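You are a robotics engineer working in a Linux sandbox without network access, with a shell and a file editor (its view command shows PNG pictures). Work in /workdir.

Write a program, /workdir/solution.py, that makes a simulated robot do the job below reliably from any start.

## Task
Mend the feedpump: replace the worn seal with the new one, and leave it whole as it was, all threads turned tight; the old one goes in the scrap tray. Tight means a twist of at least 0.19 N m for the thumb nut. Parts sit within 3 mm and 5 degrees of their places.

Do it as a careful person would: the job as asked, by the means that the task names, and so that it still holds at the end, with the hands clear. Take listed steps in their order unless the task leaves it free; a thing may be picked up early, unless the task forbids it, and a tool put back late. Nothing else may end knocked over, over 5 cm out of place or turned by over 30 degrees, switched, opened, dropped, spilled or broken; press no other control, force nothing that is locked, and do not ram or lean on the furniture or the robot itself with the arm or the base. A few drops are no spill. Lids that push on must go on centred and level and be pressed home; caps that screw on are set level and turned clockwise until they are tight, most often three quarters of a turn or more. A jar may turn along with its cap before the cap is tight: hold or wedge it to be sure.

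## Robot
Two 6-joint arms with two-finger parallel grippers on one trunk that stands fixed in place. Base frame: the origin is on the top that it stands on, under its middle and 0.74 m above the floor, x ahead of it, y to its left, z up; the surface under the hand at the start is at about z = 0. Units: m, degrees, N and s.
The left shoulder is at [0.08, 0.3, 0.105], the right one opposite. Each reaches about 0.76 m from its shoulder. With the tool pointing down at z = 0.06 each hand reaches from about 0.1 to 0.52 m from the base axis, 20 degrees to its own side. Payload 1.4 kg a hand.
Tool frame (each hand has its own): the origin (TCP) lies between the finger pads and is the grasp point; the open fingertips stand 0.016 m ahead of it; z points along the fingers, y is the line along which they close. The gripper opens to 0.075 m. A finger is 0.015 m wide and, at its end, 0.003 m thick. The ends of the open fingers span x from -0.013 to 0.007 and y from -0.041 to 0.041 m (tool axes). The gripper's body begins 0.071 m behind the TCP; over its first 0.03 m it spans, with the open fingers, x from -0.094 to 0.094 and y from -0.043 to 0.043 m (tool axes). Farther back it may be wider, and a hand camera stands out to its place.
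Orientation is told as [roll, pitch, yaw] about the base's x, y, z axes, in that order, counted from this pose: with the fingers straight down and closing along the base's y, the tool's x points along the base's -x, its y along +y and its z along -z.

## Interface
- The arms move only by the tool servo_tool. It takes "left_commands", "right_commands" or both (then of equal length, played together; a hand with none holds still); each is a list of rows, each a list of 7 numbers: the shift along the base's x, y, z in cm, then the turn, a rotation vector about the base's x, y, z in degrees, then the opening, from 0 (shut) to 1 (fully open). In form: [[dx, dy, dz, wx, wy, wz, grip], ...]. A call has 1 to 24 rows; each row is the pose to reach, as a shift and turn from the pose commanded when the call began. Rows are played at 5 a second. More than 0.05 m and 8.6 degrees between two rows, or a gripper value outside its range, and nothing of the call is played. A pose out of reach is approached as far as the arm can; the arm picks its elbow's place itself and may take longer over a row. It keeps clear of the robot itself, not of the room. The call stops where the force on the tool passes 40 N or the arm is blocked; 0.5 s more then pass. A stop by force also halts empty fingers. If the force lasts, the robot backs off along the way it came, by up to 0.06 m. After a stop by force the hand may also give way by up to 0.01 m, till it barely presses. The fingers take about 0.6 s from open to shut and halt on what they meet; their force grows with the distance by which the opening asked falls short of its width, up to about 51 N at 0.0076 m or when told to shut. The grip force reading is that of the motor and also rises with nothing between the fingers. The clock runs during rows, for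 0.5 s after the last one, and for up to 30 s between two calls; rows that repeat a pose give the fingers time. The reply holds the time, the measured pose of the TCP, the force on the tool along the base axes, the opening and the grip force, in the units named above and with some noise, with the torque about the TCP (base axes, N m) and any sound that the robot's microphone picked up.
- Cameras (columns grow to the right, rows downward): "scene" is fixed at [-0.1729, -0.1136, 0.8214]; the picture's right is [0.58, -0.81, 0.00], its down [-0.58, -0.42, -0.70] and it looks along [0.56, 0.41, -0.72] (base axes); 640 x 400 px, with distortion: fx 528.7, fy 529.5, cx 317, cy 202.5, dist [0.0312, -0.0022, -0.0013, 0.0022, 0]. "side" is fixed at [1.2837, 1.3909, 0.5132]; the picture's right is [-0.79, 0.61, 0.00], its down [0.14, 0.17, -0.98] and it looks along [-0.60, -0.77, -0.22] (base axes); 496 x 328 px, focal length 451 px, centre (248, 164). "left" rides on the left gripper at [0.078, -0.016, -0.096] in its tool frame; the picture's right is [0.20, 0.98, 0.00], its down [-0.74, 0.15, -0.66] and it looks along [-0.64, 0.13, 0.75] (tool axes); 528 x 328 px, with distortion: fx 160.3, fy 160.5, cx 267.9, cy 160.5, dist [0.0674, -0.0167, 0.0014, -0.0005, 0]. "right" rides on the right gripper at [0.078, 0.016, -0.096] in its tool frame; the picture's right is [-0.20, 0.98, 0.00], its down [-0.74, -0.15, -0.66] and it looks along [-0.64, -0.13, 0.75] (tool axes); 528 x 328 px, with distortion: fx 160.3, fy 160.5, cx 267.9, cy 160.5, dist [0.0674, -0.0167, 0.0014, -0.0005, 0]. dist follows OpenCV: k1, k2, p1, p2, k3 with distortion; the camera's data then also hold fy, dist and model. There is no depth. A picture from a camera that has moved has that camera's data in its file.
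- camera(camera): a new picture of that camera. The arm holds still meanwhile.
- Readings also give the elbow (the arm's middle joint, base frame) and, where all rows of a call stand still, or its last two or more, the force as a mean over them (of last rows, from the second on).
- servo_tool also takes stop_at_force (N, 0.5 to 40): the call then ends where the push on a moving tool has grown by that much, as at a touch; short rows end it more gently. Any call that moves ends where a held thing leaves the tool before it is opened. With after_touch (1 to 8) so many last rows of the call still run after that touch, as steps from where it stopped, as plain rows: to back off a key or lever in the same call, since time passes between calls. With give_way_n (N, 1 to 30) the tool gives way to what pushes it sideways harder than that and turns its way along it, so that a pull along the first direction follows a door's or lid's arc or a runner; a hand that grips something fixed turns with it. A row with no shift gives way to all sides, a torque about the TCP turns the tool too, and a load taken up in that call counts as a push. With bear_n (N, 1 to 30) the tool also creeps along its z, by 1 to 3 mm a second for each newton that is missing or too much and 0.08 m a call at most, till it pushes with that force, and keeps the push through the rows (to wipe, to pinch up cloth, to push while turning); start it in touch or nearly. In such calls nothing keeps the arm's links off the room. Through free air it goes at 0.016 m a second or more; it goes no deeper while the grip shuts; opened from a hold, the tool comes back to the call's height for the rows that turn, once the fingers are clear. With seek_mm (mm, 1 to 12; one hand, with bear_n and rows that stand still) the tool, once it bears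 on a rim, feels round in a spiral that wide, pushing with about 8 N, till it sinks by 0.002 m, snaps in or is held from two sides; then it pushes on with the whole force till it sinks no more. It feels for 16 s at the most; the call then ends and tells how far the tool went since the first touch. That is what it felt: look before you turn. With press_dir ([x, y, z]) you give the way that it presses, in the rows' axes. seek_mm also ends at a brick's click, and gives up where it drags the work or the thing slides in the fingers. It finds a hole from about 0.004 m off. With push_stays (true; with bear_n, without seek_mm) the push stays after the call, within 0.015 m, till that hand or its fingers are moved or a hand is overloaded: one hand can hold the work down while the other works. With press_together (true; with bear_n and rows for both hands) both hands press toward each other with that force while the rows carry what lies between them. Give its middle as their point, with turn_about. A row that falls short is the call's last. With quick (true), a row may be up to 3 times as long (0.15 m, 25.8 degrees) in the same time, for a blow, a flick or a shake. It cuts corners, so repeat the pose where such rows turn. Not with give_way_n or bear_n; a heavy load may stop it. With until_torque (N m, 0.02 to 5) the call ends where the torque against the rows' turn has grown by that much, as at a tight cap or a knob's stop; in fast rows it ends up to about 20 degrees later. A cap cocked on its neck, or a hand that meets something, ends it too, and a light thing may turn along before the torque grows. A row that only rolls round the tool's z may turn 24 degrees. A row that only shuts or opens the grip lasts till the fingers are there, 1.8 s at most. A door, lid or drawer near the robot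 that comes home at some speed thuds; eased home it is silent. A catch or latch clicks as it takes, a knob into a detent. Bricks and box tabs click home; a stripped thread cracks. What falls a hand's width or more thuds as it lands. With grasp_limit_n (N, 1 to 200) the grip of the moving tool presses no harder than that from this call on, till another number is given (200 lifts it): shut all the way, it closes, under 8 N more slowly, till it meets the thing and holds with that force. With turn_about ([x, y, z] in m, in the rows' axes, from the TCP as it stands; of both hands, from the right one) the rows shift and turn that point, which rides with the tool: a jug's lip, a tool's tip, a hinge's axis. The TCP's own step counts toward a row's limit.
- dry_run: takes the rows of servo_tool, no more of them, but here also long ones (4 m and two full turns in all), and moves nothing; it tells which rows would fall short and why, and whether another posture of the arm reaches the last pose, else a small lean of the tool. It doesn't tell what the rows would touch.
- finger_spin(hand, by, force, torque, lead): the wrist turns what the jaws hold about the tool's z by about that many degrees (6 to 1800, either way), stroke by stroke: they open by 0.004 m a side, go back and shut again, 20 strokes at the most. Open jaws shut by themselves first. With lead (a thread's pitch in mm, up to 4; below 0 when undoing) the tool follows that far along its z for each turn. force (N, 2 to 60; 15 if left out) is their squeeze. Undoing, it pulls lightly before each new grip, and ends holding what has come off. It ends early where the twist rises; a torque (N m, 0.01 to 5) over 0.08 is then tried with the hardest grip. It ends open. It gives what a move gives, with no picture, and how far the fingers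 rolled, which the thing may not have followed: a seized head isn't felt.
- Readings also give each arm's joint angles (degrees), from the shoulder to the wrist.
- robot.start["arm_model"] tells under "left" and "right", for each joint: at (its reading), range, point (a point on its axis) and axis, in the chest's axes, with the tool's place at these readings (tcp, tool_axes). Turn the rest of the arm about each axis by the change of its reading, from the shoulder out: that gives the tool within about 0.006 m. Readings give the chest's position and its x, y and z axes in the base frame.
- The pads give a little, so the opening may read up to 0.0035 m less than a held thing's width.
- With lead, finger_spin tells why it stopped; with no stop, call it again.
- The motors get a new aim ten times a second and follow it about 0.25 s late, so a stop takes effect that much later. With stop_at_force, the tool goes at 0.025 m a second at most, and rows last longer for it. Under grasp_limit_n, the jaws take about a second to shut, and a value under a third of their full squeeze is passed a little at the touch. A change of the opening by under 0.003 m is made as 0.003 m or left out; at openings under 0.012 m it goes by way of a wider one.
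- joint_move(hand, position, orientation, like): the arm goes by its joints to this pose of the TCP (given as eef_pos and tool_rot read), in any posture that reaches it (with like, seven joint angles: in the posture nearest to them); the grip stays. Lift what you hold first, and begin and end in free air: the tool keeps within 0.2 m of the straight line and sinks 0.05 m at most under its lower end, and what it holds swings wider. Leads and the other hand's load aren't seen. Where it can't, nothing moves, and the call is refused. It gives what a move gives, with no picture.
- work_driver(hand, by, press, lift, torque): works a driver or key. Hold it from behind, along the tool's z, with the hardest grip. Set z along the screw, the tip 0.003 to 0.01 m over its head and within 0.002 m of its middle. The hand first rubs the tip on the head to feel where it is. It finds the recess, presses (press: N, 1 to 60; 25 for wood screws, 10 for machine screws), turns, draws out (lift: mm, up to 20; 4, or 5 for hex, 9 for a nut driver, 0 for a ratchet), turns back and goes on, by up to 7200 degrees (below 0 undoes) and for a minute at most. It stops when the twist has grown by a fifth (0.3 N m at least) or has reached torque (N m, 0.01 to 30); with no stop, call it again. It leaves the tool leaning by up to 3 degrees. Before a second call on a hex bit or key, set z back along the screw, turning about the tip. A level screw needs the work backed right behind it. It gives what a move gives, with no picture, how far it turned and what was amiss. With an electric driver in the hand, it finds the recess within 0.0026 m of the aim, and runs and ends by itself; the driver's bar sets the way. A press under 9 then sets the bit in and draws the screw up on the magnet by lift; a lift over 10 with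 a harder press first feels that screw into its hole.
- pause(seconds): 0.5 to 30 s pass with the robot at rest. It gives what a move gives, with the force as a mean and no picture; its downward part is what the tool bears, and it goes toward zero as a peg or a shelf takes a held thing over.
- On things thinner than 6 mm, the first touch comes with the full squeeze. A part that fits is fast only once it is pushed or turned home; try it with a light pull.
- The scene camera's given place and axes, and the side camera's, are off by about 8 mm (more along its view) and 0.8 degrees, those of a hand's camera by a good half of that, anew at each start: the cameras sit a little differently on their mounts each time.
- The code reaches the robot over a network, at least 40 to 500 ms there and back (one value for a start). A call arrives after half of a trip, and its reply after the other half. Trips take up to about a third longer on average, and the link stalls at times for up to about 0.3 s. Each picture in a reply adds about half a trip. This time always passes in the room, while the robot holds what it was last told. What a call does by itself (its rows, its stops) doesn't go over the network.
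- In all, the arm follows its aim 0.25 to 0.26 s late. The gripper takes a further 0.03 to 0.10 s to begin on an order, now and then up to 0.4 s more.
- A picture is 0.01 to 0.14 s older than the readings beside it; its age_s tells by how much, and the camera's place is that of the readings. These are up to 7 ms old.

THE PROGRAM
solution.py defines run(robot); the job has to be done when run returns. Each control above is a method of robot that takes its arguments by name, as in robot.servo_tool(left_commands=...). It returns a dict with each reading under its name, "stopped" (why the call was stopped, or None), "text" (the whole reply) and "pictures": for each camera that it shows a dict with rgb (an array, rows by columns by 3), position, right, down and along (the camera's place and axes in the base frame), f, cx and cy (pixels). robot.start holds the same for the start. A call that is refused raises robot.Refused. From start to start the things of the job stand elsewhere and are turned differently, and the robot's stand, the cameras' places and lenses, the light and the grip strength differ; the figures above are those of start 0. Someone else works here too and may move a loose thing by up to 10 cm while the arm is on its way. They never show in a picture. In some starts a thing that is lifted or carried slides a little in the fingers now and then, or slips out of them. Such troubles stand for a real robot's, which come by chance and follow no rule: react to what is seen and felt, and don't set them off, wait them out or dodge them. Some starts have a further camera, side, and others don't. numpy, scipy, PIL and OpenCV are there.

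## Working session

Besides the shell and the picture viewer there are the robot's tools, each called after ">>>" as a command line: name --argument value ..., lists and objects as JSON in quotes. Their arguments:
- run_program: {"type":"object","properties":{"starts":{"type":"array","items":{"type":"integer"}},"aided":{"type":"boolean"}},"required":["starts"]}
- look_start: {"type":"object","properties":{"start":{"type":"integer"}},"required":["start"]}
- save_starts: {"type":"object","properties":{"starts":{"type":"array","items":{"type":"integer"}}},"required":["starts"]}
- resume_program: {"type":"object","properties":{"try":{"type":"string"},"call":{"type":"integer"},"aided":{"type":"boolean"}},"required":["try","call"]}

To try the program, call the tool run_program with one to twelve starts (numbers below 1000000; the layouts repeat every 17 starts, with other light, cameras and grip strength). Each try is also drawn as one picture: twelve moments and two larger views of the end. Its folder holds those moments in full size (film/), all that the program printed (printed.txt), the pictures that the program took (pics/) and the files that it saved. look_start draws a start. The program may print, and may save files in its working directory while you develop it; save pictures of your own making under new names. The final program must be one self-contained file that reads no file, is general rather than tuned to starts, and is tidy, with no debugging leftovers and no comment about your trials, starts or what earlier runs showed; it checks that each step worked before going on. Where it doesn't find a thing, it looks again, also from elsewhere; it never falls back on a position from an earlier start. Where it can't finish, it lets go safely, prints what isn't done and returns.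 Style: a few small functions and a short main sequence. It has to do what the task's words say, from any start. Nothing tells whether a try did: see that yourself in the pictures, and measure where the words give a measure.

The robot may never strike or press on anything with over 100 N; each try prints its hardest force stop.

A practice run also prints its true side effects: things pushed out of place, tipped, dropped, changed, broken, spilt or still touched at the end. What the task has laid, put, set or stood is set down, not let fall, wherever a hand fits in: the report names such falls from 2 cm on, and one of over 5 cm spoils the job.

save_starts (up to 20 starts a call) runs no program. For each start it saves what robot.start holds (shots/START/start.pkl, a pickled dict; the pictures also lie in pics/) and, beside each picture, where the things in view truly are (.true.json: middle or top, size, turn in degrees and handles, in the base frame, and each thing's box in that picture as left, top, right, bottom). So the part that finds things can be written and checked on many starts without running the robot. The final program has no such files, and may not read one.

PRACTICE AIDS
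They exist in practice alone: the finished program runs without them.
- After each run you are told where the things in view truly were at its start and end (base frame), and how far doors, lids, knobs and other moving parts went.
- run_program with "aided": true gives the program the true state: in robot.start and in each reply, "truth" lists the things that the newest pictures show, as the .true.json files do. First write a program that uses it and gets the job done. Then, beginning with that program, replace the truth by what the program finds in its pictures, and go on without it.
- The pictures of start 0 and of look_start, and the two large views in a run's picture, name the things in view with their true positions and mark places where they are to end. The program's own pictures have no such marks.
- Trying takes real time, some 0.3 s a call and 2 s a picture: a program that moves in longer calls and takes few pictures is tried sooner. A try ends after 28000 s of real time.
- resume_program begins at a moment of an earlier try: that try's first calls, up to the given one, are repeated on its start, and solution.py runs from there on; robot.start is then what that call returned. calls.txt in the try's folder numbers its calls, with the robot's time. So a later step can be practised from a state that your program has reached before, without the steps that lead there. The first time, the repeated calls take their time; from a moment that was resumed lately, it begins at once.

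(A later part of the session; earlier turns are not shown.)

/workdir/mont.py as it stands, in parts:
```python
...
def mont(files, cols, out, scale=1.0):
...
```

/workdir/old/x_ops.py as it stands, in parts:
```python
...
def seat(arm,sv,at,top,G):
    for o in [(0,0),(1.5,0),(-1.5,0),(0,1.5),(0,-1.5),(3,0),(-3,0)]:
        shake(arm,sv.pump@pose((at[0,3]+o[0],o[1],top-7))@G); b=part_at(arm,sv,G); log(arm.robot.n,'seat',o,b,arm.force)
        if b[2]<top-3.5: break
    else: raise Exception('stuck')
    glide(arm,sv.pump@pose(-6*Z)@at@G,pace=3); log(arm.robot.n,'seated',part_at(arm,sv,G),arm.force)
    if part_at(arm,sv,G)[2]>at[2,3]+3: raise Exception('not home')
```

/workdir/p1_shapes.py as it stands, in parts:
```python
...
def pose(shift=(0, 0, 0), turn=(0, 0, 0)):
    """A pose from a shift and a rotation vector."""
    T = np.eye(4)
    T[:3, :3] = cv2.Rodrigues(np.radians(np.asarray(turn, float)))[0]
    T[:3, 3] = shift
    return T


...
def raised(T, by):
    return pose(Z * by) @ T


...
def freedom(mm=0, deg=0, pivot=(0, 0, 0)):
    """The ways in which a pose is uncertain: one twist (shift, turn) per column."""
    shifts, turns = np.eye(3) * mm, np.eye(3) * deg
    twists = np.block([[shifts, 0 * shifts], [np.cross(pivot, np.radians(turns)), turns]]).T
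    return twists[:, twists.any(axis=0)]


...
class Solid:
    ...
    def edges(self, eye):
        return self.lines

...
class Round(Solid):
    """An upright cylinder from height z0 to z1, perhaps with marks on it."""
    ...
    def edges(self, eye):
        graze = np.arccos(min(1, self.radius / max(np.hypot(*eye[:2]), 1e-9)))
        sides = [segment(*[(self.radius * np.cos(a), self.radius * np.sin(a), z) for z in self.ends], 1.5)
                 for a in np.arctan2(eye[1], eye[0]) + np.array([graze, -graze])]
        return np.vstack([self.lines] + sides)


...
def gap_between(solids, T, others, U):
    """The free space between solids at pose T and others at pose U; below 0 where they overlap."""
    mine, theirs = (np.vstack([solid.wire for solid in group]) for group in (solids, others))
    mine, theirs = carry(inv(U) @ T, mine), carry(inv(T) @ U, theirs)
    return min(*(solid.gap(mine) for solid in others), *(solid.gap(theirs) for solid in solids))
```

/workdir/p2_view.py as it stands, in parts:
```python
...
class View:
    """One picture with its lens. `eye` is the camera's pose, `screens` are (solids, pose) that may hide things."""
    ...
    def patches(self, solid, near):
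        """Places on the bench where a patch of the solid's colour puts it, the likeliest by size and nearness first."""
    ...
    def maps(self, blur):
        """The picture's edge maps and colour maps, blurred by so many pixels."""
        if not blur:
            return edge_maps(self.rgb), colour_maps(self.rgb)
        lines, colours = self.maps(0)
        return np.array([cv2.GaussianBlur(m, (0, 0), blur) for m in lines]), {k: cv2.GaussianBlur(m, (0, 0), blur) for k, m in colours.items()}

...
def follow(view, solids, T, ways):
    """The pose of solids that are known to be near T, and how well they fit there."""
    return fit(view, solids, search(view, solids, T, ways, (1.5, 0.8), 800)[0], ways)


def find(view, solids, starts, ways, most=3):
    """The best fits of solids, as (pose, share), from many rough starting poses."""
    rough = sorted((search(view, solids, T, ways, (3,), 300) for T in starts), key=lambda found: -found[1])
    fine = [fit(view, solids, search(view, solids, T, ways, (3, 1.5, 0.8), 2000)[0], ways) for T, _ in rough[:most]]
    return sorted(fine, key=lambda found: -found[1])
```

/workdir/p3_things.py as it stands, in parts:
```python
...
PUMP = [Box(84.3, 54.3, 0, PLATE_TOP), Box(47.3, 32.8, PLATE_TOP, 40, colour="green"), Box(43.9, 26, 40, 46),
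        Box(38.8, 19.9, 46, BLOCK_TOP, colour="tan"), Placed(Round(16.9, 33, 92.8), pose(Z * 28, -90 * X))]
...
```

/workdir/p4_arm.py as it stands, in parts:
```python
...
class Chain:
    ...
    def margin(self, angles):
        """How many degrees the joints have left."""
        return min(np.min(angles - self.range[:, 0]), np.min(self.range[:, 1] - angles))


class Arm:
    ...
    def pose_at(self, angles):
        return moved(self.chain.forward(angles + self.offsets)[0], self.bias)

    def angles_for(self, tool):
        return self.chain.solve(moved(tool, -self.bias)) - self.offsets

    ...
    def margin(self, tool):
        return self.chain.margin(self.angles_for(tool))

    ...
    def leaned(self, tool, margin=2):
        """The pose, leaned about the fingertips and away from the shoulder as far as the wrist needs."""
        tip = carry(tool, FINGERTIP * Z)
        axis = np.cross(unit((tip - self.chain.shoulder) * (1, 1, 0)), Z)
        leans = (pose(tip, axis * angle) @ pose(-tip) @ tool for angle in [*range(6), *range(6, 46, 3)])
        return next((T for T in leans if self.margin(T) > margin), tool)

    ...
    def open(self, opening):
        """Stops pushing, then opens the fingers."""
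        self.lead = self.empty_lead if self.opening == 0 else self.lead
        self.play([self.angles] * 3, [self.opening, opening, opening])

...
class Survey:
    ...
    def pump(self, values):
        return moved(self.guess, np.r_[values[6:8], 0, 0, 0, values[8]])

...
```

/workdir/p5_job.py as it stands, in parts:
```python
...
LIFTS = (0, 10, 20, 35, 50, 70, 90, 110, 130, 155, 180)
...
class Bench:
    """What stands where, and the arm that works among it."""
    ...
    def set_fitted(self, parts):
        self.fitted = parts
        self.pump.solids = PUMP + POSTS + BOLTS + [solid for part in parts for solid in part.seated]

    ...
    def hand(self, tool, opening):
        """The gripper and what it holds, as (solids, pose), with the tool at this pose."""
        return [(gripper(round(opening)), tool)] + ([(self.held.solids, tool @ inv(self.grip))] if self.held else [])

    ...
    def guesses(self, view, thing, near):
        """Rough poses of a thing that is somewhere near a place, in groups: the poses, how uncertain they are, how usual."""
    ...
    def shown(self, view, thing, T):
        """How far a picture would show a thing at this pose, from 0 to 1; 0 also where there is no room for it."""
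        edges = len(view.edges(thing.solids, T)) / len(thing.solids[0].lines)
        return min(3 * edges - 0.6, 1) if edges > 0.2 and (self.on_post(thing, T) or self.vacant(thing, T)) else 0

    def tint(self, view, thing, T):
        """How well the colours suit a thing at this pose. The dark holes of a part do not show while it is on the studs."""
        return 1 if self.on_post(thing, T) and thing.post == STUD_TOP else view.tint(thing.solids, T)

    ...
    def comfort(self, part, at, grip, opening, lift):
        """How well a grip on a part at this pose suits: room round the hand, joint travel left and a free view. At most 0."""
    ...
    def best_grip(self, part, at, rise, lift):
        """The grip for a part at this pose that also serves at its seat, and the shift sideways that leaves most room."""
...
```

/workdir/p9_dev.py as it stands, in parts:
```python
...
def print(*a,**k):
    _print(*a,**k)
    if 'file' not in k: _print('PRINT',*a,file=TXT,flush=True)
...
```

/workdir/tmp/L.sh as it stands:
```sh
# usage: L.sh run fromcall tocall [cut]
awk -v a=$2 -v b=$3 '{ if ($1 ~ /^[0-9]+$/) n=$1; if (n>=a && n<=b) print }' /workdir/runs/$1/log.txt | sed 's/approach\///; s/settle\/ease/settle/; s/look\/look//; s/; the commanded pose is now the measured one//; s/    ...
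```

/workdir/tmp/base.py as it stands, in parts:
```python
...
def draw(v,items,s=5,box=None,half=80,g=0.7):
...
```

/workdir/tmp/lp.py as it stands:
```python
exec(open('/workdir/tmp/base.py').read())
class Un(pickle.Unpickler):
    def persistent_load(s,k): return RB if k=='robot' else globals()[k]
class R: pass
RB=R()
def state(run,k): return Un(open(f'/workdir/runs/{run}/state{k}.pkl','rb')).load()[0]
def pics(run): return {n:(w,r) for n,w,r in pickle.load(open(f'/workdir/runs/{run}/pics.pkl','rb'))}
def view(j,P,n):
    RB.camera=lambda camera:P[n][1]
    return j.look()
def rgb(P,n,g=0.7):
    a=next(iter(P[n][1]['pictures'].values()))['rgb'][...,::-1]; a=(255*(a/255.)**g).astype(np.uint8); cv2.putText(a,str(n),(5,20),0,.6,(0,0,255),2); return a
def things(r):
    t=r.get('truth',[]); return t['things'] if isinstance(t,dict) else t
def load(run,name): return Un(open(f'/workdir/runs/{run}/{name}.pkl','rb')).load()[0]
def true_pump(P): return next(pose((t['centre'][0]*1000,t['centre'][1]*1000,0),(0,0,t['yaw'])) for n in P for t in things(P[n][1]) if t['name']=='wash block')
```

View /workdir/runs/031_start201/film.png

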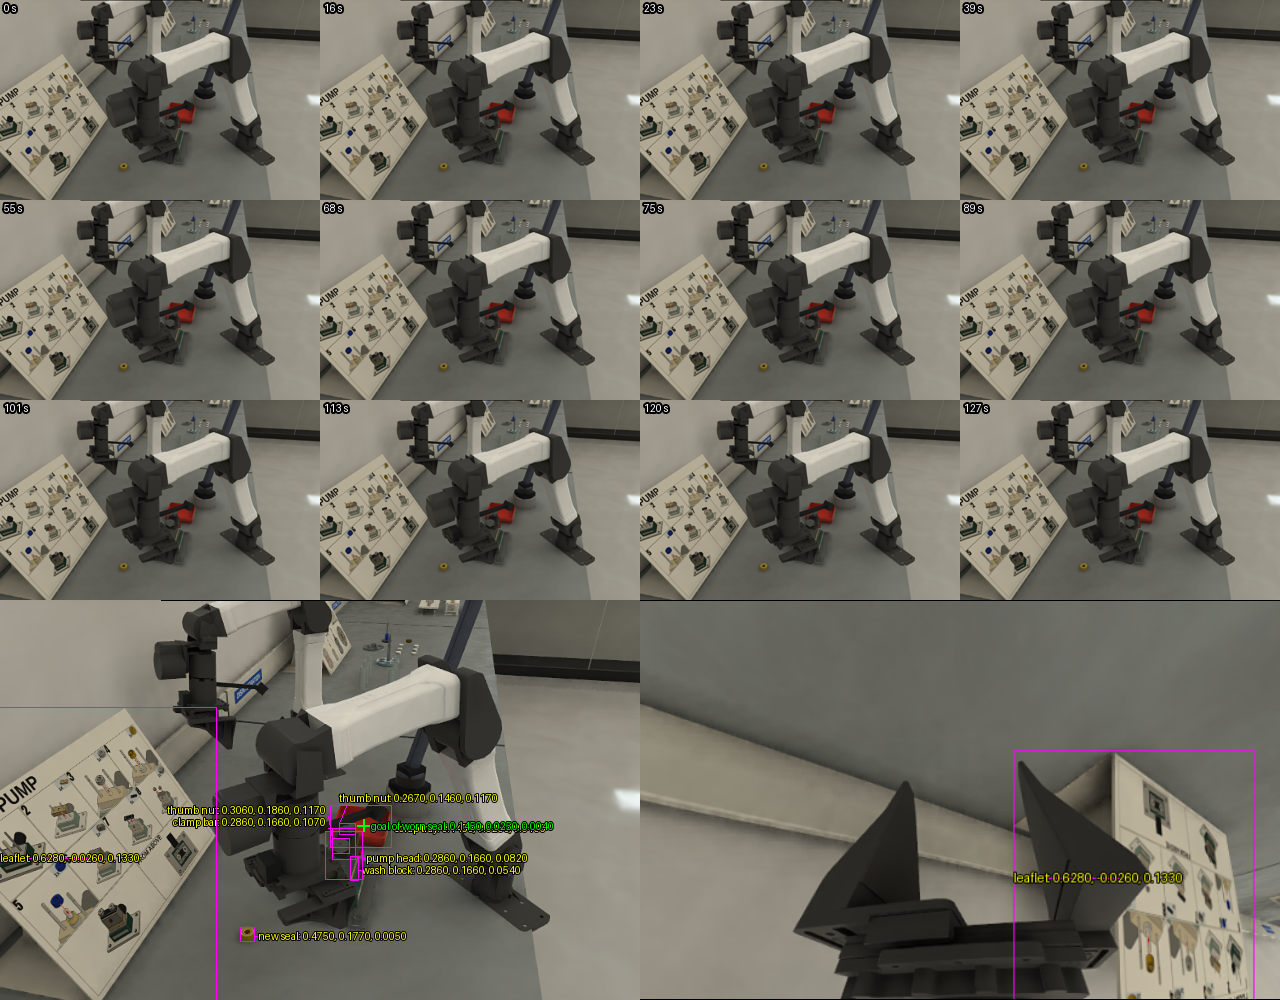

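View /workdir/runs/031_start202/film.png

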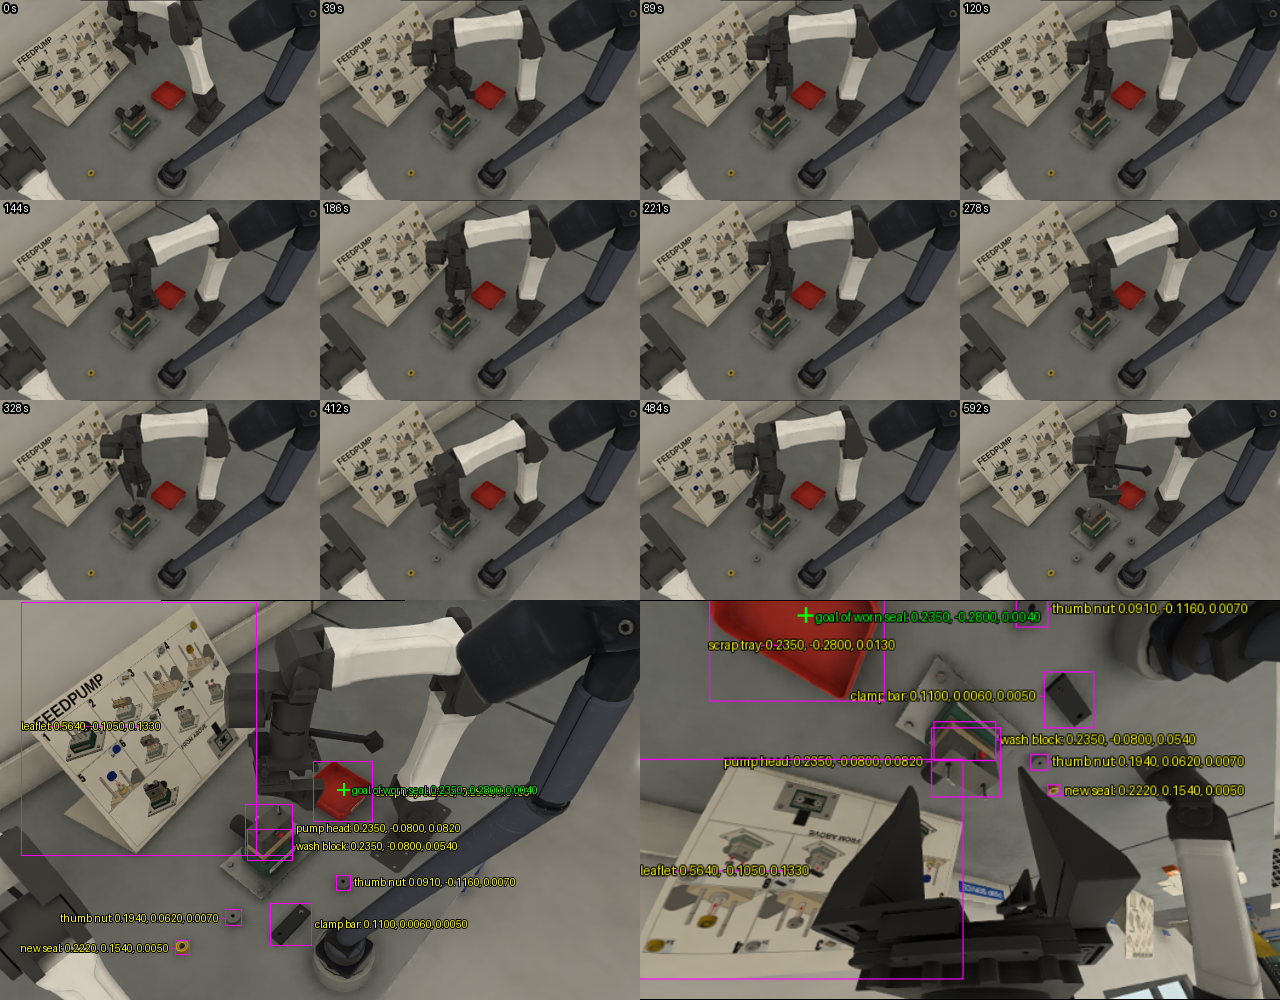

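```bash
cd /workdir/tmp; cat > q1.py <<'E'
exec(open('lp.py').read())
ims=[cv2.imread(f'/workdir/runs/031_start201/pics/000_{c}.png') for c in('scene','left','right','side')]
mont(ims,'/workdir/tmp/o.png',2) if False else None
ims=[cv2.resize(i,(640,400)) for i in ims]
cv2.imwrite('o.png',np.vstack([np.hstack(ims[:2]),np.hstack(ims[2:])]))
j=state('031_start202',4); a=j.arm; part=j.head
fitted=j.fitted; j.set_fitted([o for o in fitted if o is not part])
for lean in part.leans:
  for turn in (0,180):
    g=part.grip(lean,turn,3.5); T=j.pump.at@part.seat@g
    print(lean,turn,j.comfort(part,j.pump.at@part.seat,g,52,76),a.angles_for(T),a.margin(T),a.margin(raised(T,76)))
grip=j.best_grip(part,j.pump.at@part.seat,3.5,part.post+12-62.2); j.set_fitted(fitted)
goal=a.leaned(raised(j.pump.at@part.seat@grip,50)); print(a.angles_for(goal),a.angles,a.chain.range.T)
a.opening=52
for e,T in enumerate((a.pose_at(a.aim),goal)):
  for l in LIFTS:
    an=a.angles_for(a.leaned(raised(T,l))); h=j.hand(a.pose_at(an),52)
    print(e,l,an.round(),round(a.chain.margin(an)),[(t.name,round(gap_between(*h[0],t.solids,t.at))) for t in j.things+j.obstacles if t.at is not None and gap_between(*h[0],t.solids,t.at)<40])
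print(j.leaflet.at)
E
python3 q1.py; cat ../runs/031_start201/calls.txt | head -3; sh L.sh 031_start200 140 228 200 "PIC|rank" | head -70
```

```text
20 0 -3.607696740867132 [ 44.14  -9.23 121.5   53.53  75.54 -41.52] 34.46968978987966 17.141008704248847
20 180 -99 [ 56.82  16.19  96.1   85.24  99.85 151.01] -33.006383120030165 -33.00638533867445
30 0 -4.047627489272961 [ 37.99 -15.64 127.89  48.    66.66 -45.37] 39.99992690491325 22.670591643218287
30 180 -99 [ 59.72  25.04  86.79  95.33 103.46 155.7 ] -37.6953884340636 -37.69513058311381
[ 44.14  -9.81 110.56  65.05  75.54 -41.52] [ 79.99   5.28 118.19  41.84  87.23  -6.69] [[-148.  -88.    2.  -88.    2. -118.]
 [ 173.  118.  175.   88.  178.  118.]]
0 0 [ 80.   4. 118.  42.  87.  -7.] 46 [('pump', 34), ('clamp bar', 18), ('mast', 2)]
0 10 [ 80.   4. 116.  45.  87.  -7.] 43 [('pump', 36), ('clamp bar', 25), ('mast', 2)]
0 20 [ 80.   3. 114.  47.  87.  -7.] 41 [('pump', 37), ('clamp bar', 33), ('mast', 2)]
0 35 [ 80.   2. 111.  51.  87.  -7.] 37 [('pump', 37), ('mast', 2)]
0 50 [ 80.   2. 108.  54.  87.  -7.] 34 [('pump', 38), ('mast', 2)]
0 70 [ 80.   2. 104.  59.  87.  -7.] 29 [('mast', 2)]
0 90 [ 80.   2. 100.  63.  87.  -7.] 25 [('mast', 2)]
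0 110 [80.  2. 95. 68. 87. -7.] 20 [('mast', 2)]
0 130 [80.  3. 89. 72. 87. -7.] 16 [('mast', 2)]
0 155 [80.  4. 82. 78. 87. -7.] 10 [('mast', 2)]
0 180 [80.  6. 74. 84. 87. -7.] 4 [('mast', 2)]
1 0 [ 44. -10. 111.  65.  76. -42.] 23 [('pump', 11)]
1 10 [ 44. -10. 108.  67.  76. -42.] 21 [('pump', 20)]
1 20 [ 44.  -9. 106.  70.  76. -42.] 18 [('pump', 23)]
1 35 [ 44.  -9. 102.  73.  76. -42.] 15 [('pump', 24)]
1 50 [ 44.  -8.  98.  76.  76. -42.] 12 [('pump', 38)]
1 70 [ 44.  -7.  92.  81.  76. -42.] 7 []
1 90 [ 44.  -5.  86.  85.  76. -42.] 3 []
1 110 [ 44.  -7.  83.  86.  75. -42.] 2 []
1 130 [ 44. -10.  82.  85.  75. -42.] 3 []
1 155 [ 43. -13.  79.  85.  75. -42.] 3 []
1 180 [ 43. -15.  77.  84.  74. -42.] 4 []
[[   0.16    0.99    0.    467.85]
 [  -0.99    0.16    0.   -133.46]
 [   0.      0.      1.      0.  ]
 [   0.      0.      0.      1.  ]]
1 8.1 s camera
2 8.2 s camera
3 8.3 s camera
140 t437 lift/settle [ 36.6 -2.2 151. ][ 1.7 -18.5 179.3] F [-1 0 -5] w39.9 g53 
141 t440 lift/settle [ 33.6 -1.2 158.1][ 0.4 -19.6 179.5] F [ 0 0 -5] w39.9 g53 
 . settle lead [ 0. -1.1 -1. -0.5 1.1 0.1] miss [-1.7 0.5 -0.8 0.1 0.6 -0.2]
 . free_spot [-140. -120. 0.][ 0. 0. -0.]
142 t442 set_down/bring/travel/move [ 33.8 -0.2 166.9][ -0.2 -19.8 179.8] F [-1 1 -7] w39.9 g53 
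143 t446 set_down/bring/travel [-105.3 -123.1 150. ][ 1.3 -19.4 -179.8] F [ 3 -1 -2] w39.9 g53 
144 t449 set_down/bring/travel/move [-105.2 -123.2 64.8][ 0.8 -20.3 -179.7] F [ 0 0 -3] w39.9 g53 
 . bring [0.68, 0.87, 0.87, 0.87, 0.19, 0.19] [-23.6 -0. 30.8]
146 t453 set_down/settle [-114.2 -120.7 42.3][ 0.3 -22.4 -179.6] F [0 0 2] w39.9 g53 
147 t456 set_down/settle [-113.7 -120.8 41.6][ 0.1 -22.2 -179.9] F [-3 0 10] w39.9 g53 
148 t459 set_down/settle [-113.5 -120.9 40.9][ 0.2 -22. -179.9] F [-5 -2 16] w39.9 g53 
149 t462 set_down/settle [-112.4 -120.6 38.1][ 0.2 -21.6 179.8] F [-5 -1 22] w39.9 g53 
 . settle lead [-0.1 3.8 3.1 -2.6 -4. 0.6] miss [ 3.3 4. 7.1 1.3 -1. -0. ]
150 t463 set_down/touch_down/ease [-113.2 -123.2 42.2][ 0.6 -22.3 180. ] F [-2 1 5] w39.9 g53 stopped in row 5 (left hand): the force on the tool passed its limit at 41 N (the readings are from after 
PRINT take off the pump head: stopped in row 5 (left hand): the force on the tool passed its limit at 41 N (the readings are from after the stop)
151 t465 recover/get_clear/lift/move [-104.4 -127.8 45.8][ 1.9 -19.8 179.5] F [-2 0 -6] w39.9 g53 
152 t468 recover/get_clear/lift/settle [-103. -127.2 46.5][ 1.6 -19.2 179.6] F [-1 0 -5] w39.9 g53 
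153 t471 recover/get_clear/lift/settle [-108.5 -123.9 60.1][ 0.7 -21. 179.8] F [-1 1 -4] w39.9 g52 
154 t474 recover/get_clear/lift/settle [-112.4 -123.6 62.3][ 0.7 -22. 179.7] F [ 1 0 -4] w39.9 g53 
 . settle lead [ 0.1 -1.8 -1.9 -1.1 1.4 0.2] miss [-0.9 -0.4 0.2 -0.1 0.3 -0.2]
 . free_spot [-140. -120. 0.][ 0. 0. -0.]
155 t475 recover/get_clear/set_down/bring/travel [-109.9 -121. 61.5][ -0.2 -21.3 180. ] F [-3 0 -6] w39.9 g53 
 . bring [0.23, 0.23, 0.8, 0.8, 0.8] [-5.8 0.8 48.9]
157 t478 recover/get_clear/set_down/settle [-117.7 -120.2 53.9][ -1. -22.2 179.8] F [ 1 1 -4] w39.9 g52 
 . settle lead [ 0. -1.7 -1.8 -0.9 1. -0.1] miss [ 0.9 0.8 0.6 0.4 -0.2 0.3]
158 t482 recover/get_clear/set_down/touch_down/ease [-118.8 -119.8 43.1][ -1.2 -22.3 179.6] F [ 0 0 -1] w39.9 g53 
 . touch_down -0.1
159 t484 recover/get_clear/set_down/let_go/open [-118.6 -119.4 41. ][ -1.4 -22.1 179.6] F [ 0 -1 1] w51.8 g0 
160 t485 recover/get_clear/set_down/let_go/rise/move [-114.8 -120.1 79.6][ -0.7 -20.7 179.2] F [ 0 0 -2] w51.8 g0 
161 t487 recover/get_clear/open [-114.7 -120.2 77.6][ -0.8 -20.6 179.3] F [-1 1 1] w66.8 g0 
162 t488 recover/get_clear/rise/move [-112.6 -121.6 91.3][ -0.2 -19.5 179.2] F [-1 -1 -2] w66.8 g0 
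163 t490 recover/retrieve/hunt/lookouts/travel [-141.3 -117.7 84.8][ -0.2 -0.6 155.2] F [-3 -2 -2] w66.8 g0 
 . fit_pump 0.57 [-6.9 0.8 -0.2 0.6 -0.5 -0. ]
165 t501 recover/retrieve/hunt/lookouts/travel [-141.3 -115.9 82.7][ -0.2 0.2 -115.7] F [3 2 2] w66.8 g0 
 . fit_pump 0.50 [-1.3 1.6 -0.1 0.2 0.2 -0.1]
167 t514 recover/retrieve/hunt/lookouts/travel [-141.4 -118.6 83.9][-0.5 -0.3 65.8] F [-4 -1 -2] w66.8 g0 
 . fit_pump 0.67 [-6.4 -0.2 1.2 0.3 -0. 0.4]
 . hunt pump head [-141.1 -120.2 0. ][ 0. 0. -0.2]
==== step 5 take off the seal collar call 168 cpu 99
169 t536 free/grasp/travel [ -0.4 4.5 121. ][-0.6 -0.4 0.8] F [-1 1 -1] w33.9 g0 
170 t538 free/grasp/settle [ 0. 2.2 122.4][-0.9 0.2 0.1] F [ 0 1 -1] w33.9 g0 
171 t541 free/grasp/settle [ 0.4 -0.8 118.6][-0.2 -0.1 -0.1] F [-1 0 0] w33.9 g0 
 . settle lead [-0.4 -1.1 1.7 -1.6 -0.4 -0.4] miss [-0.8 0.3 -0.4 0. 0.2 -0.1]
 . fit_pump 0.68 [ 0.9 1. -0.3 -0.1 0.7 -0.3]
173 t546 free/grasp/settle [ 0.2 -0.6 100. ][-0. -0.1 0.1] F [ 0 0 -1] w33.9 g0 
 . settle lead [-0.4 -1. 1.6 -1.6 -0.3 -0.5] miss [-0.6 0.3 -0. -0. 0.1 0.1]
174 t548 free/grasp/hold/hold/shut [ -0.2 1.1 100.2][ 0.3 0.1 -0. ] F [-1 0 1] w20.6 g53 
 . hold seal collar part in tool [-0.2 0. 20.2]
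175 t549 lift/move [ -0.7 1.4 124.9][-0. -0.1 -0. ] F [-1 0 -3] w20.6 g53 
 . free_spot [-140. 20. 0.][ 0. 0. 30.]
176 t551 set_down/bring/travel/move [ -1.1 2.5 162.8][ 0.8 0.2 -0.2] F [ 0 -1 0] w20.6 g53 
177 t555 set_down/bring/travel [-140.4 20.5 149.3][ 0.5 0.2 29.2] F [-4 0 -2] w20.6 g53 
178 t558 set_down/bring/travel/move [-141.5 21.3 45.1][ 1.1 0.2 29.7] F [ 0 -1 0] w20.6 g53 
 . bring [0.68] [-0.2 0. 20.2]
179 t561 set_down/settle [-139.7 19.5 32.4][ 0.4 -0.1 29.9] F [-2 0 0] w20.6 g53 
 . settle lead [-0.3 -0.7 1.7 -1.9 -0.1 -0.3] miss [-0.5 -0. 2.2 -0.2 -0.1 -0.1]
180 t565 set_down/touch_down/ease [-142.3 22. 21.9][ 1. 0.3 30. ] F [0 0 2] w20.6 g53 
 . touch_down 1.7
181 t566 set_down/let_go/open [-142. 21. 22.3][ 0.7 0.3 30. ] F [-1 0 -1] w33.9 g0 
182 t568 set_down/let_go/rise/move [-141.2 19.6 38. ][ 0. 0.2 30.1] F [ 0 -1 -1] w33.9 g0 
==== step 6 scrap the worn seal call 182 cpu 106
183 t573 scrap/free/grasp/travel/move [-142.8 21.3 130.4][ 0.3 0.3 30. ] F [-3 0 -3] w33.9 g0 
184 t575 scrap/free/grasp/travel [ -2.7 5.5 160. ][ 0.4 -0.1 0.7] F [ 3 -2 1] w33.9 g0 
185 t576 scrap/free/grasp/travel/move [ -1. 1.5 111.7][-0.2 -0.2 0.6] F [2 0 1] w33.9 g0 
186 t579 scrap/free/grasp/settle [ -0.3 0.8 110.4][ 0.1 -0.1 -0.1] F [0 0 0] w33.9 g0 
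 . settle lead [-0.3 -1.1 1.8 -1.6 -0.2 -0.3] miss [ 0.7 -0.4 0.4 -0.1 -0. -0.1]
 . fit_pump 0.66 [ 0.5 1.2 0.2 -0.2 0.5 -0.2]
188 t584 scrap/free/grasp/settle [ 0.2 0.1 89.8][0.1 0.1 0.3] F [0 1 0] w33.9 g0 
 . settle lead [-0.4 -1.1 1.7 -1.5 -0.3 -0.6] miss [-0.1 -0.2 -0.2 0. -0.1 0.3]
189 t585 scrap/free/grasp/hold/hold/shut [-0.1 1.3 90. ][0.4 0.1 0.2] F [-2 0 0] w19.6 g53 
```

View /workdir/tmp/o.png

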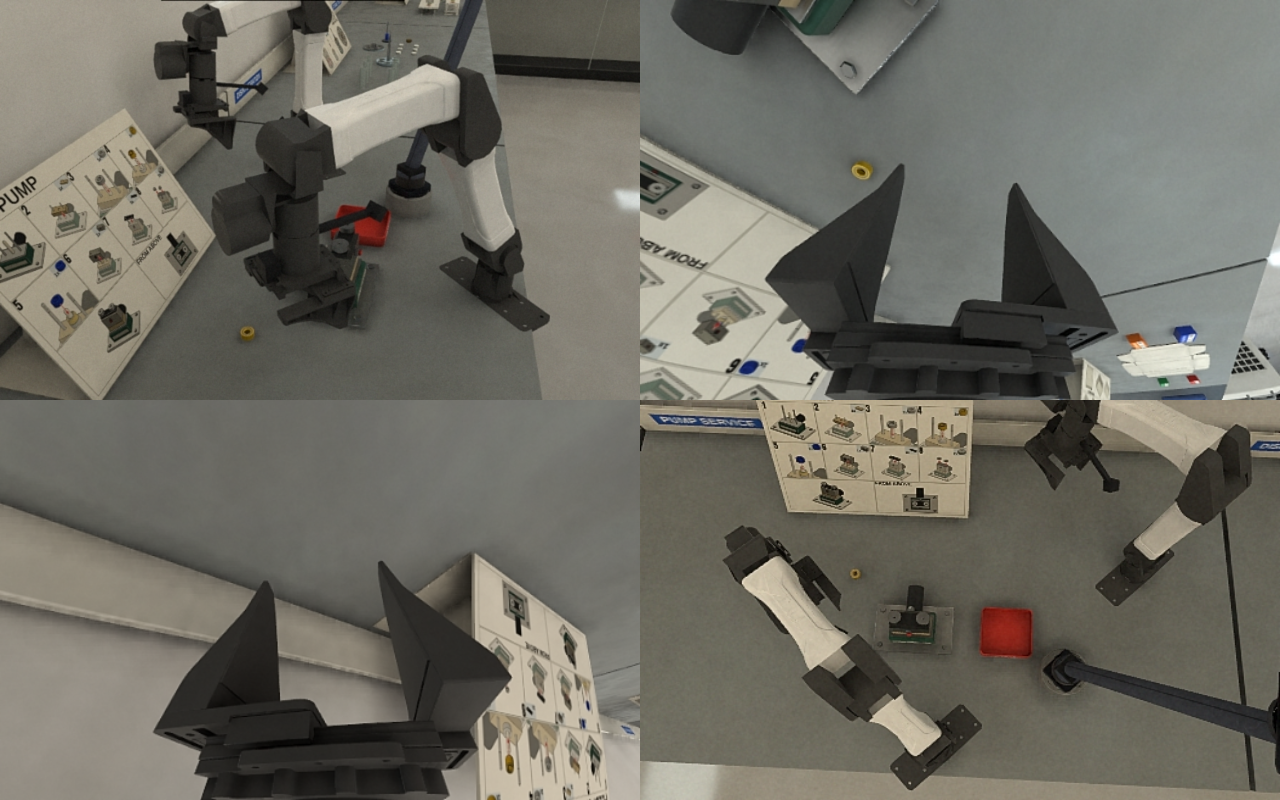

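```bash
cd /workdir/tmp; sh L.sh 031_start200 134 139 200 "PIC|rank"; sh L.sh 031_start200 198 236 200 "PIC|rank|fit_pump"; cat > q2.py <<'E'
exec(open('lp.py').read())
ims=[]
for r,c in (('031_start202','scene'),('031_start201','scene'),('031_start201','side'),('031_start203','scene')):
    d=json.load(open(f'/workdir/runs/{r}/pics/000_{c}.json')); d['rgb']=cv2.imread(f'/workdir/runs/{r}/pics/000_{c}.png')[...,::-1]
    v=View(d); M=[Round(45,0,50),Round(28,50,100),Round(20,100,250)]
    ims.append(draw(v,[(v.edges(M,np.eye(4)),np.eye(4))],s=2,half=150))
    if c=='side':
        g=v.maps(0)[1]['green']; print(g.max(),(g>0.5).sum(),(g>.25).sum(),[T[:2,3] for T in v.patches(PUMP[1],np.eye(4))][:8])
cv2.imwrite('o.png',np.vstack([np.hstack(ims[:2]),np.hstack(ims[2:])]))
E
python3 q2.py
```

```text
134 t421 free/grasp/travel/move [ 32.5 1.1 135.9][ -0.2 -19.5 180. ] F [ 2 -2 2] w51.8 g0 
135 t424 free/grasp/settle [ 31.6 -0.3 132.7][ 0. -20. -179.6] F [0 0 1] w51.8 g0 
 . settle lead [ 0. -0.2 0. -0.1 -0.2 -0.1] miss [ 0.4 0.8 -0.3 0. -0. 0.4]
 . fit_pump 0.68 [ 2.6 0.4 -0. 0.1 0.1 -0.1]
137 t429 free/grasp/settle [32.6 0.8 83.1][ -0.1 -20. -180. ] F [0 0 0] w51.8 g0 
 . settle lead [-0. -0.2 0.1 0. -0.1 -0.1] miss [ 0.5 -0.6 0.1 -0.1 -0.1 -0. ]
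138 t431 free/grasp/hold/hold/shut [32.7 0.4 83.1][ -0. -20. 179.9] F [0 0 0] w39.9 g53 
 . hold pump head part in tool [-23.6 -0. 30.8]
139 t434 lift/move [ 34.8 -4.7 150.3][ 1.8 -19.4 179.1] F [-5 3 -8] w39.9 g53 
198 t610 scrap/set_down/let_go/open [198.9 7.2 28.5][1.1 0.1 0.4] F [ 1 -1 0] w32.5 g0 
199 t611 scrap/set_down/let_go/rise/move [195.5 5.9 46.7][0.4 0.5 0.4] F [ 0 1 -1] w32.5 g0 
==== step 7 fit the new seal call 199 cpu 114
200 t617 pick_up/drag_clear/travel/move [195.7 7.4 95.4][0.2 0.2 0.5] F [ 1 0 -2] w0.0 g41 
201 t620 pick_up/drag_clear/travel [-47.8 59.6 92.7][ 1. -19.2 16.5] F [-4 0 0] w0.0 g41 
202 t621 pick_up/drag_clear/travel/move [-47.9 60.9 47.9][ 1.1 -19.2 16.5] F [0 1 2] w0.0 g41 
203 t624 pick_up/drag_clear/settle [-46.3 60.9 42.9][ 0.3 -19.9 16.2] F [2 0 1] w0.0 g40 
204 t627 pick_up/drag_clear/settle [-45. 58.7 40.8][ -0.1 -20.3 16.9] F [-1 0 0] w0.0 g40 
 . settle lead [-0.3 -0.7 2. -2.2 -0.1 0. ] miss [-1.6 0.5 0.6 -0.2 0.3 0. ]
 . check new seal True [0.53, 0.82, 0.34, 0.44, 0.82, 0.46] [-33.9 66.2 0. ][ 0. 0. -28.1]
206 t632 pick_up/drag_clear/touch_down/ease [-40.5 68. 29. ][ 1.3 -19.4 16.7] F [1 0 5] w0.0 g41 
 . touch_down 3.8
207 t636 pick_up/drag_clear/move [-54.8 118.7 22. ][ -0.1 -19.8 16.8] F [-3 1 0] w0.0 g41 
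208 t637 pick_up/drag_clear/rise/move [-56.3 117.9 34.9][ -0.8 -19.9 17.2] F [ 1 0 -2] w0.0 g41 
209 t644 pick_up/travel [-50.5 123.4 53.8][-0.3 -1.2 47. ] F [-5 2 0] w32.9 g0 
210 t644 pick_up/travel/move [-52.1 127.8 48.7][ 0.5 -1.5 46.9] F [1 0 1] w32.9 g0 
211 t647 pick_up/settle [-52.1 124.9 41.4][-0. -0.5 47.2] F [-1 0 -1] w32.9 g0 
PRINT fit the new seal: something is in the hand's way
212 t649 recover/get_clear/open [-52.9 127. 47.7][-0.1 -0.4 47.2] F [-3 1 0] w43.0 g0 
213 t651 recover/get_clear/rise/move [-53. 127.9 78.1][-0.4 -0.4 47.2] F [-6 3 -2] w43.0 g0 
214 t656 pick_up/travel [-51.2 126.3 43.8][-0.3 -0.3 47.1] F [ 5 -2 2] w32.9 g0 
215 t659 pick_up/settle [-49.9 124.7 39.1][-0.7 0. 46.9] F [-1 -1 0] w32.9 g0 
216 t662 pick_up/settle [-49.2 123.3 38.2][-0.4 0.1 46.9] F [1 1 0] w32.9 g0 
217 t665 pick_up/settle [-50.3 124. 42.7][ 0. -0. 46.9] F [1 0 0] w32.9 g0 
 . settle lead [ 0. -1.2 0.8 -0.7 0.4 -0.1] miss [ 0.1 0.1 1.2 -0. -0. -0. ]
 . check new seal False [0.2, 0.09, 0.16, 0.03, 0.1, 0.08] [-50.1 123.9 0. ][ 0. 0. -28.1]
219 t668 pick_up/look_at/hunt/lookouts/travel/move [-50.2 123.9 70.6][-0.5 0.1 46.8] F [-2 2 -2] w32.9 g0 
220 t670 pick_up/look_at/hunt/lookouts/travel [-49.6 125.3 86.1][ -0.2 -1.6 113.9] F [ 1 -2 0] w32.9 g0 
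222 t675 pick_up/look_at/hunt/lookouts/travel [-48.6 124.6 77.7][ -0.6 -0.1 -156.1] F [ 3 -1 0] w32.9 g0 
224 t683 pick_up/look_at/hunt/lookouts/travel [-52. 123.2 83.3][ 0.7 -0.1 25.3] F [-2 1 0] w32.9 g0 
 . hunt new seal [-45.6 91.1 0. ][ 0. 0. -47.4]
226 t696 pick_up/travel [-44.7 92.1 74.4][ -0.4 -0.6 161.7] F [ 4 -2 0] w32.9 g0 
227 t698 pick_up/travel/move [-46. 93.7 48.7][ -1.1 -1.3 161.9] F [1 0 1] w32.9 g0 
228 t701 pick_up/settle [-45.6 90.6 42.1][ -0.7 -0.9 162.5] F [-1 0 0] w32.9 g0 
 . settle lead [ 0. 0. -0.7 0.8 0.3 -0.1] miss [-0.4 0.3 0.6 -0.2 -1.1 -0.1]
 . check new seal True [0.72, 0.7, 0.69, 0.68, 0.68, 0.68] [-47.2 91.7 0. ][ 0. 0. -47.4]
230 t707 pick_up/touch_down/ease [-48.3 94.4 19.6][ -0.8 -0.5 162.4] F [0 1 2] w32.9 g0 
 . touch_down 3.1
 . check new seal True [0.43, 0.46, 0.47, 0.47, 0.47, 0.47] [-48.7 91.3 3.1][ 0. 0. -47.4]
232 t711 pick_up/ease [-49.1 91.9 20.2][ -0.4 -0.3 162.5] F [-1 0 0] w32.9 g0 
233 t712 pick_up/hold/hold/shut [-48.9 92. 20.1][ -0.4 -0.3 162.4] F [-2 0 -1] w19.2 g53 
 . hold new seal part in tool [ 0.5 0. 17. ]
234 t713 lift/move [-47.9 89.8 31.9][ 0.4 0.6 162.5] F [ 0 0 -2] w19.2 g53 
235 t716 lift/settle [-48.4 91.7 38.2][ -0.2 -0. 162.3] F [-1 0 -1] w19.2 g53 
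 . settle lead [-0. -0.2 -0.8 0.9 0.3 0. ] miss [-0.6 -0.1 -1.9 0.1 0.3 -0.1]
236 t719 put_on/bring/travel/move [-49.8 92.3 70.8][ -0.2 -0. 162.4] F [ 1 0 -2] w19.2 g53 
1.0 102 132 [array([279.66, 180.93]), array([647.02,  77.96]), array([867.65,  18.95])]
```

View /workdir/tmp/o.png

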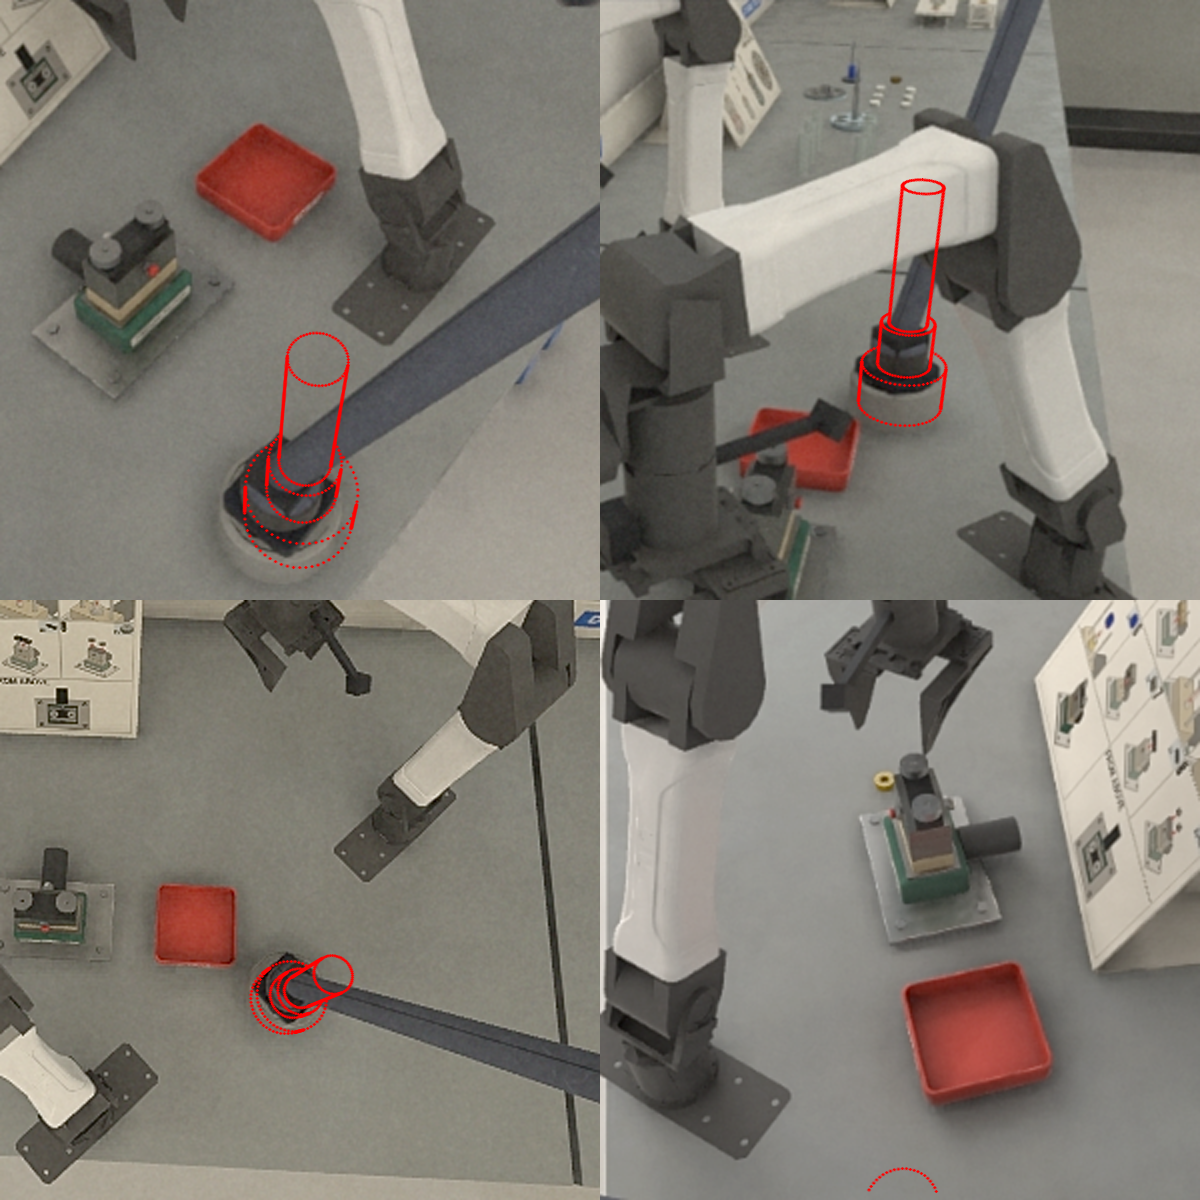

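```bash
cd /workdir/tmp; cat > q3.py <<'E'
exec(open('lp.py').read())
r='031_start201'; ims=[]
for c in ('side','left','scene'):
    d=json.load(open(f'/workdir/runs/{r}/pics/000_{c}.json')); d['rgb']=cv2.imread(f'/workdir/runs/{r}/pics/000_{c}.png')[...,::-1]
    v=View(d); b=Bench(None)
    for starts,ways,u in b.guesses(v,b.pump,np.eye(4)):
        fs=find(v,b.pump.solids,starts,ways,most=4)
        for T,s in fs: print(c,T[:2,3],round(np.degrees(np.arctan2(T[1,0],T[0,0]))),round(s,2),v.tint(b.pump.solids,T),b.shown(v,b.pump,T),len(v.edges(b.pump.solids,T)))
        if fs: ims.append(draw(v,[(v.edges(b.pump.solids,fs[0][0]),fs[0][0])],s=4,half=70))
    T=pose((286,166,0),Z*-135); print(follow(v,b.pump.solids,T,freedom((8,8,8),(1,1,3))))
cv2.imwrite('o.png',np.hstack(ims))
E
python3 q3.py; ls ../shots | wc -l; ls ../shots | tr '\n' ' '; df -h /workdir | tail -1
```

```text
side [295.76 159.08] -135 0.75 0.4217186 1 1598
side [295.59 159.33] -135 0.75 0.41935718 1 1602
side [295.77 159.37] 45 0.67 0.46644664 1 1617
side [869.38  45.94] 40 0.47 0.08404744 1 1538
(array([[ -0.71,   0.7 ,  -0.01, 295.73],
       [ -0.7 ,  -0.71,  -0.  , 159.33],
       [ -0.01,   0.  ,   1.  ,   0.13],
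       [  0.  ,   0.  ,   0.  ,   1.  ]]), 0.7448565363883972)
left [ 569.88 -118.91] 130 0.71 0.08947463 1 339
left [ 554.15 -134.32] 128 0.62 0.0 0.6253521126760565 232
left [ 497.82 -104.73] 178 0.41 1 0.18697183098591552 149
left [ 561.   -111.06] -104 0.28 0.061661787 1 365
(array([[ -0.67,   0.74,  -0.  , 295.97],
       [ -0.74,  -0.67,   0.01, 161.15],
       [  0.01,   0.01,   1.  ,  12.26],
       [  0.  ,   0.  ,   0.  ,   1.  ]]), 0.48064979910850525)
scene [ 750.94 -249.54] 98 0.4 0.31541443 1 1099
scene [ 783.64 -183.3 ] -172 0.34 0.19160336 1 592
scene [ 763.15 -192.24] -133 0.3 0.36024117 1 879
scene [ 791.65 -208.51] -47 0.3 0.56148493 1 498
(array([[ -0.7 ,   0.71,  -0.  , 289.16],
       [ -0.71,  -0.7 ,  -0.01, 163.93],
       [ -0.01,  -0.01,   1.  ,  -7.15],
       [  0.  ,   0.  ,   0.  ,   1.  ]]), 0.40330690145492554)
34
0 1 10 11 12 13 14 15 16 17 18 19 2 20 21 22 23 24 25 26 27 28 29 3 30 31 32 33 4 5 6 7 8 9 /dev/vda        252G  9.2G   72G  12% /
```

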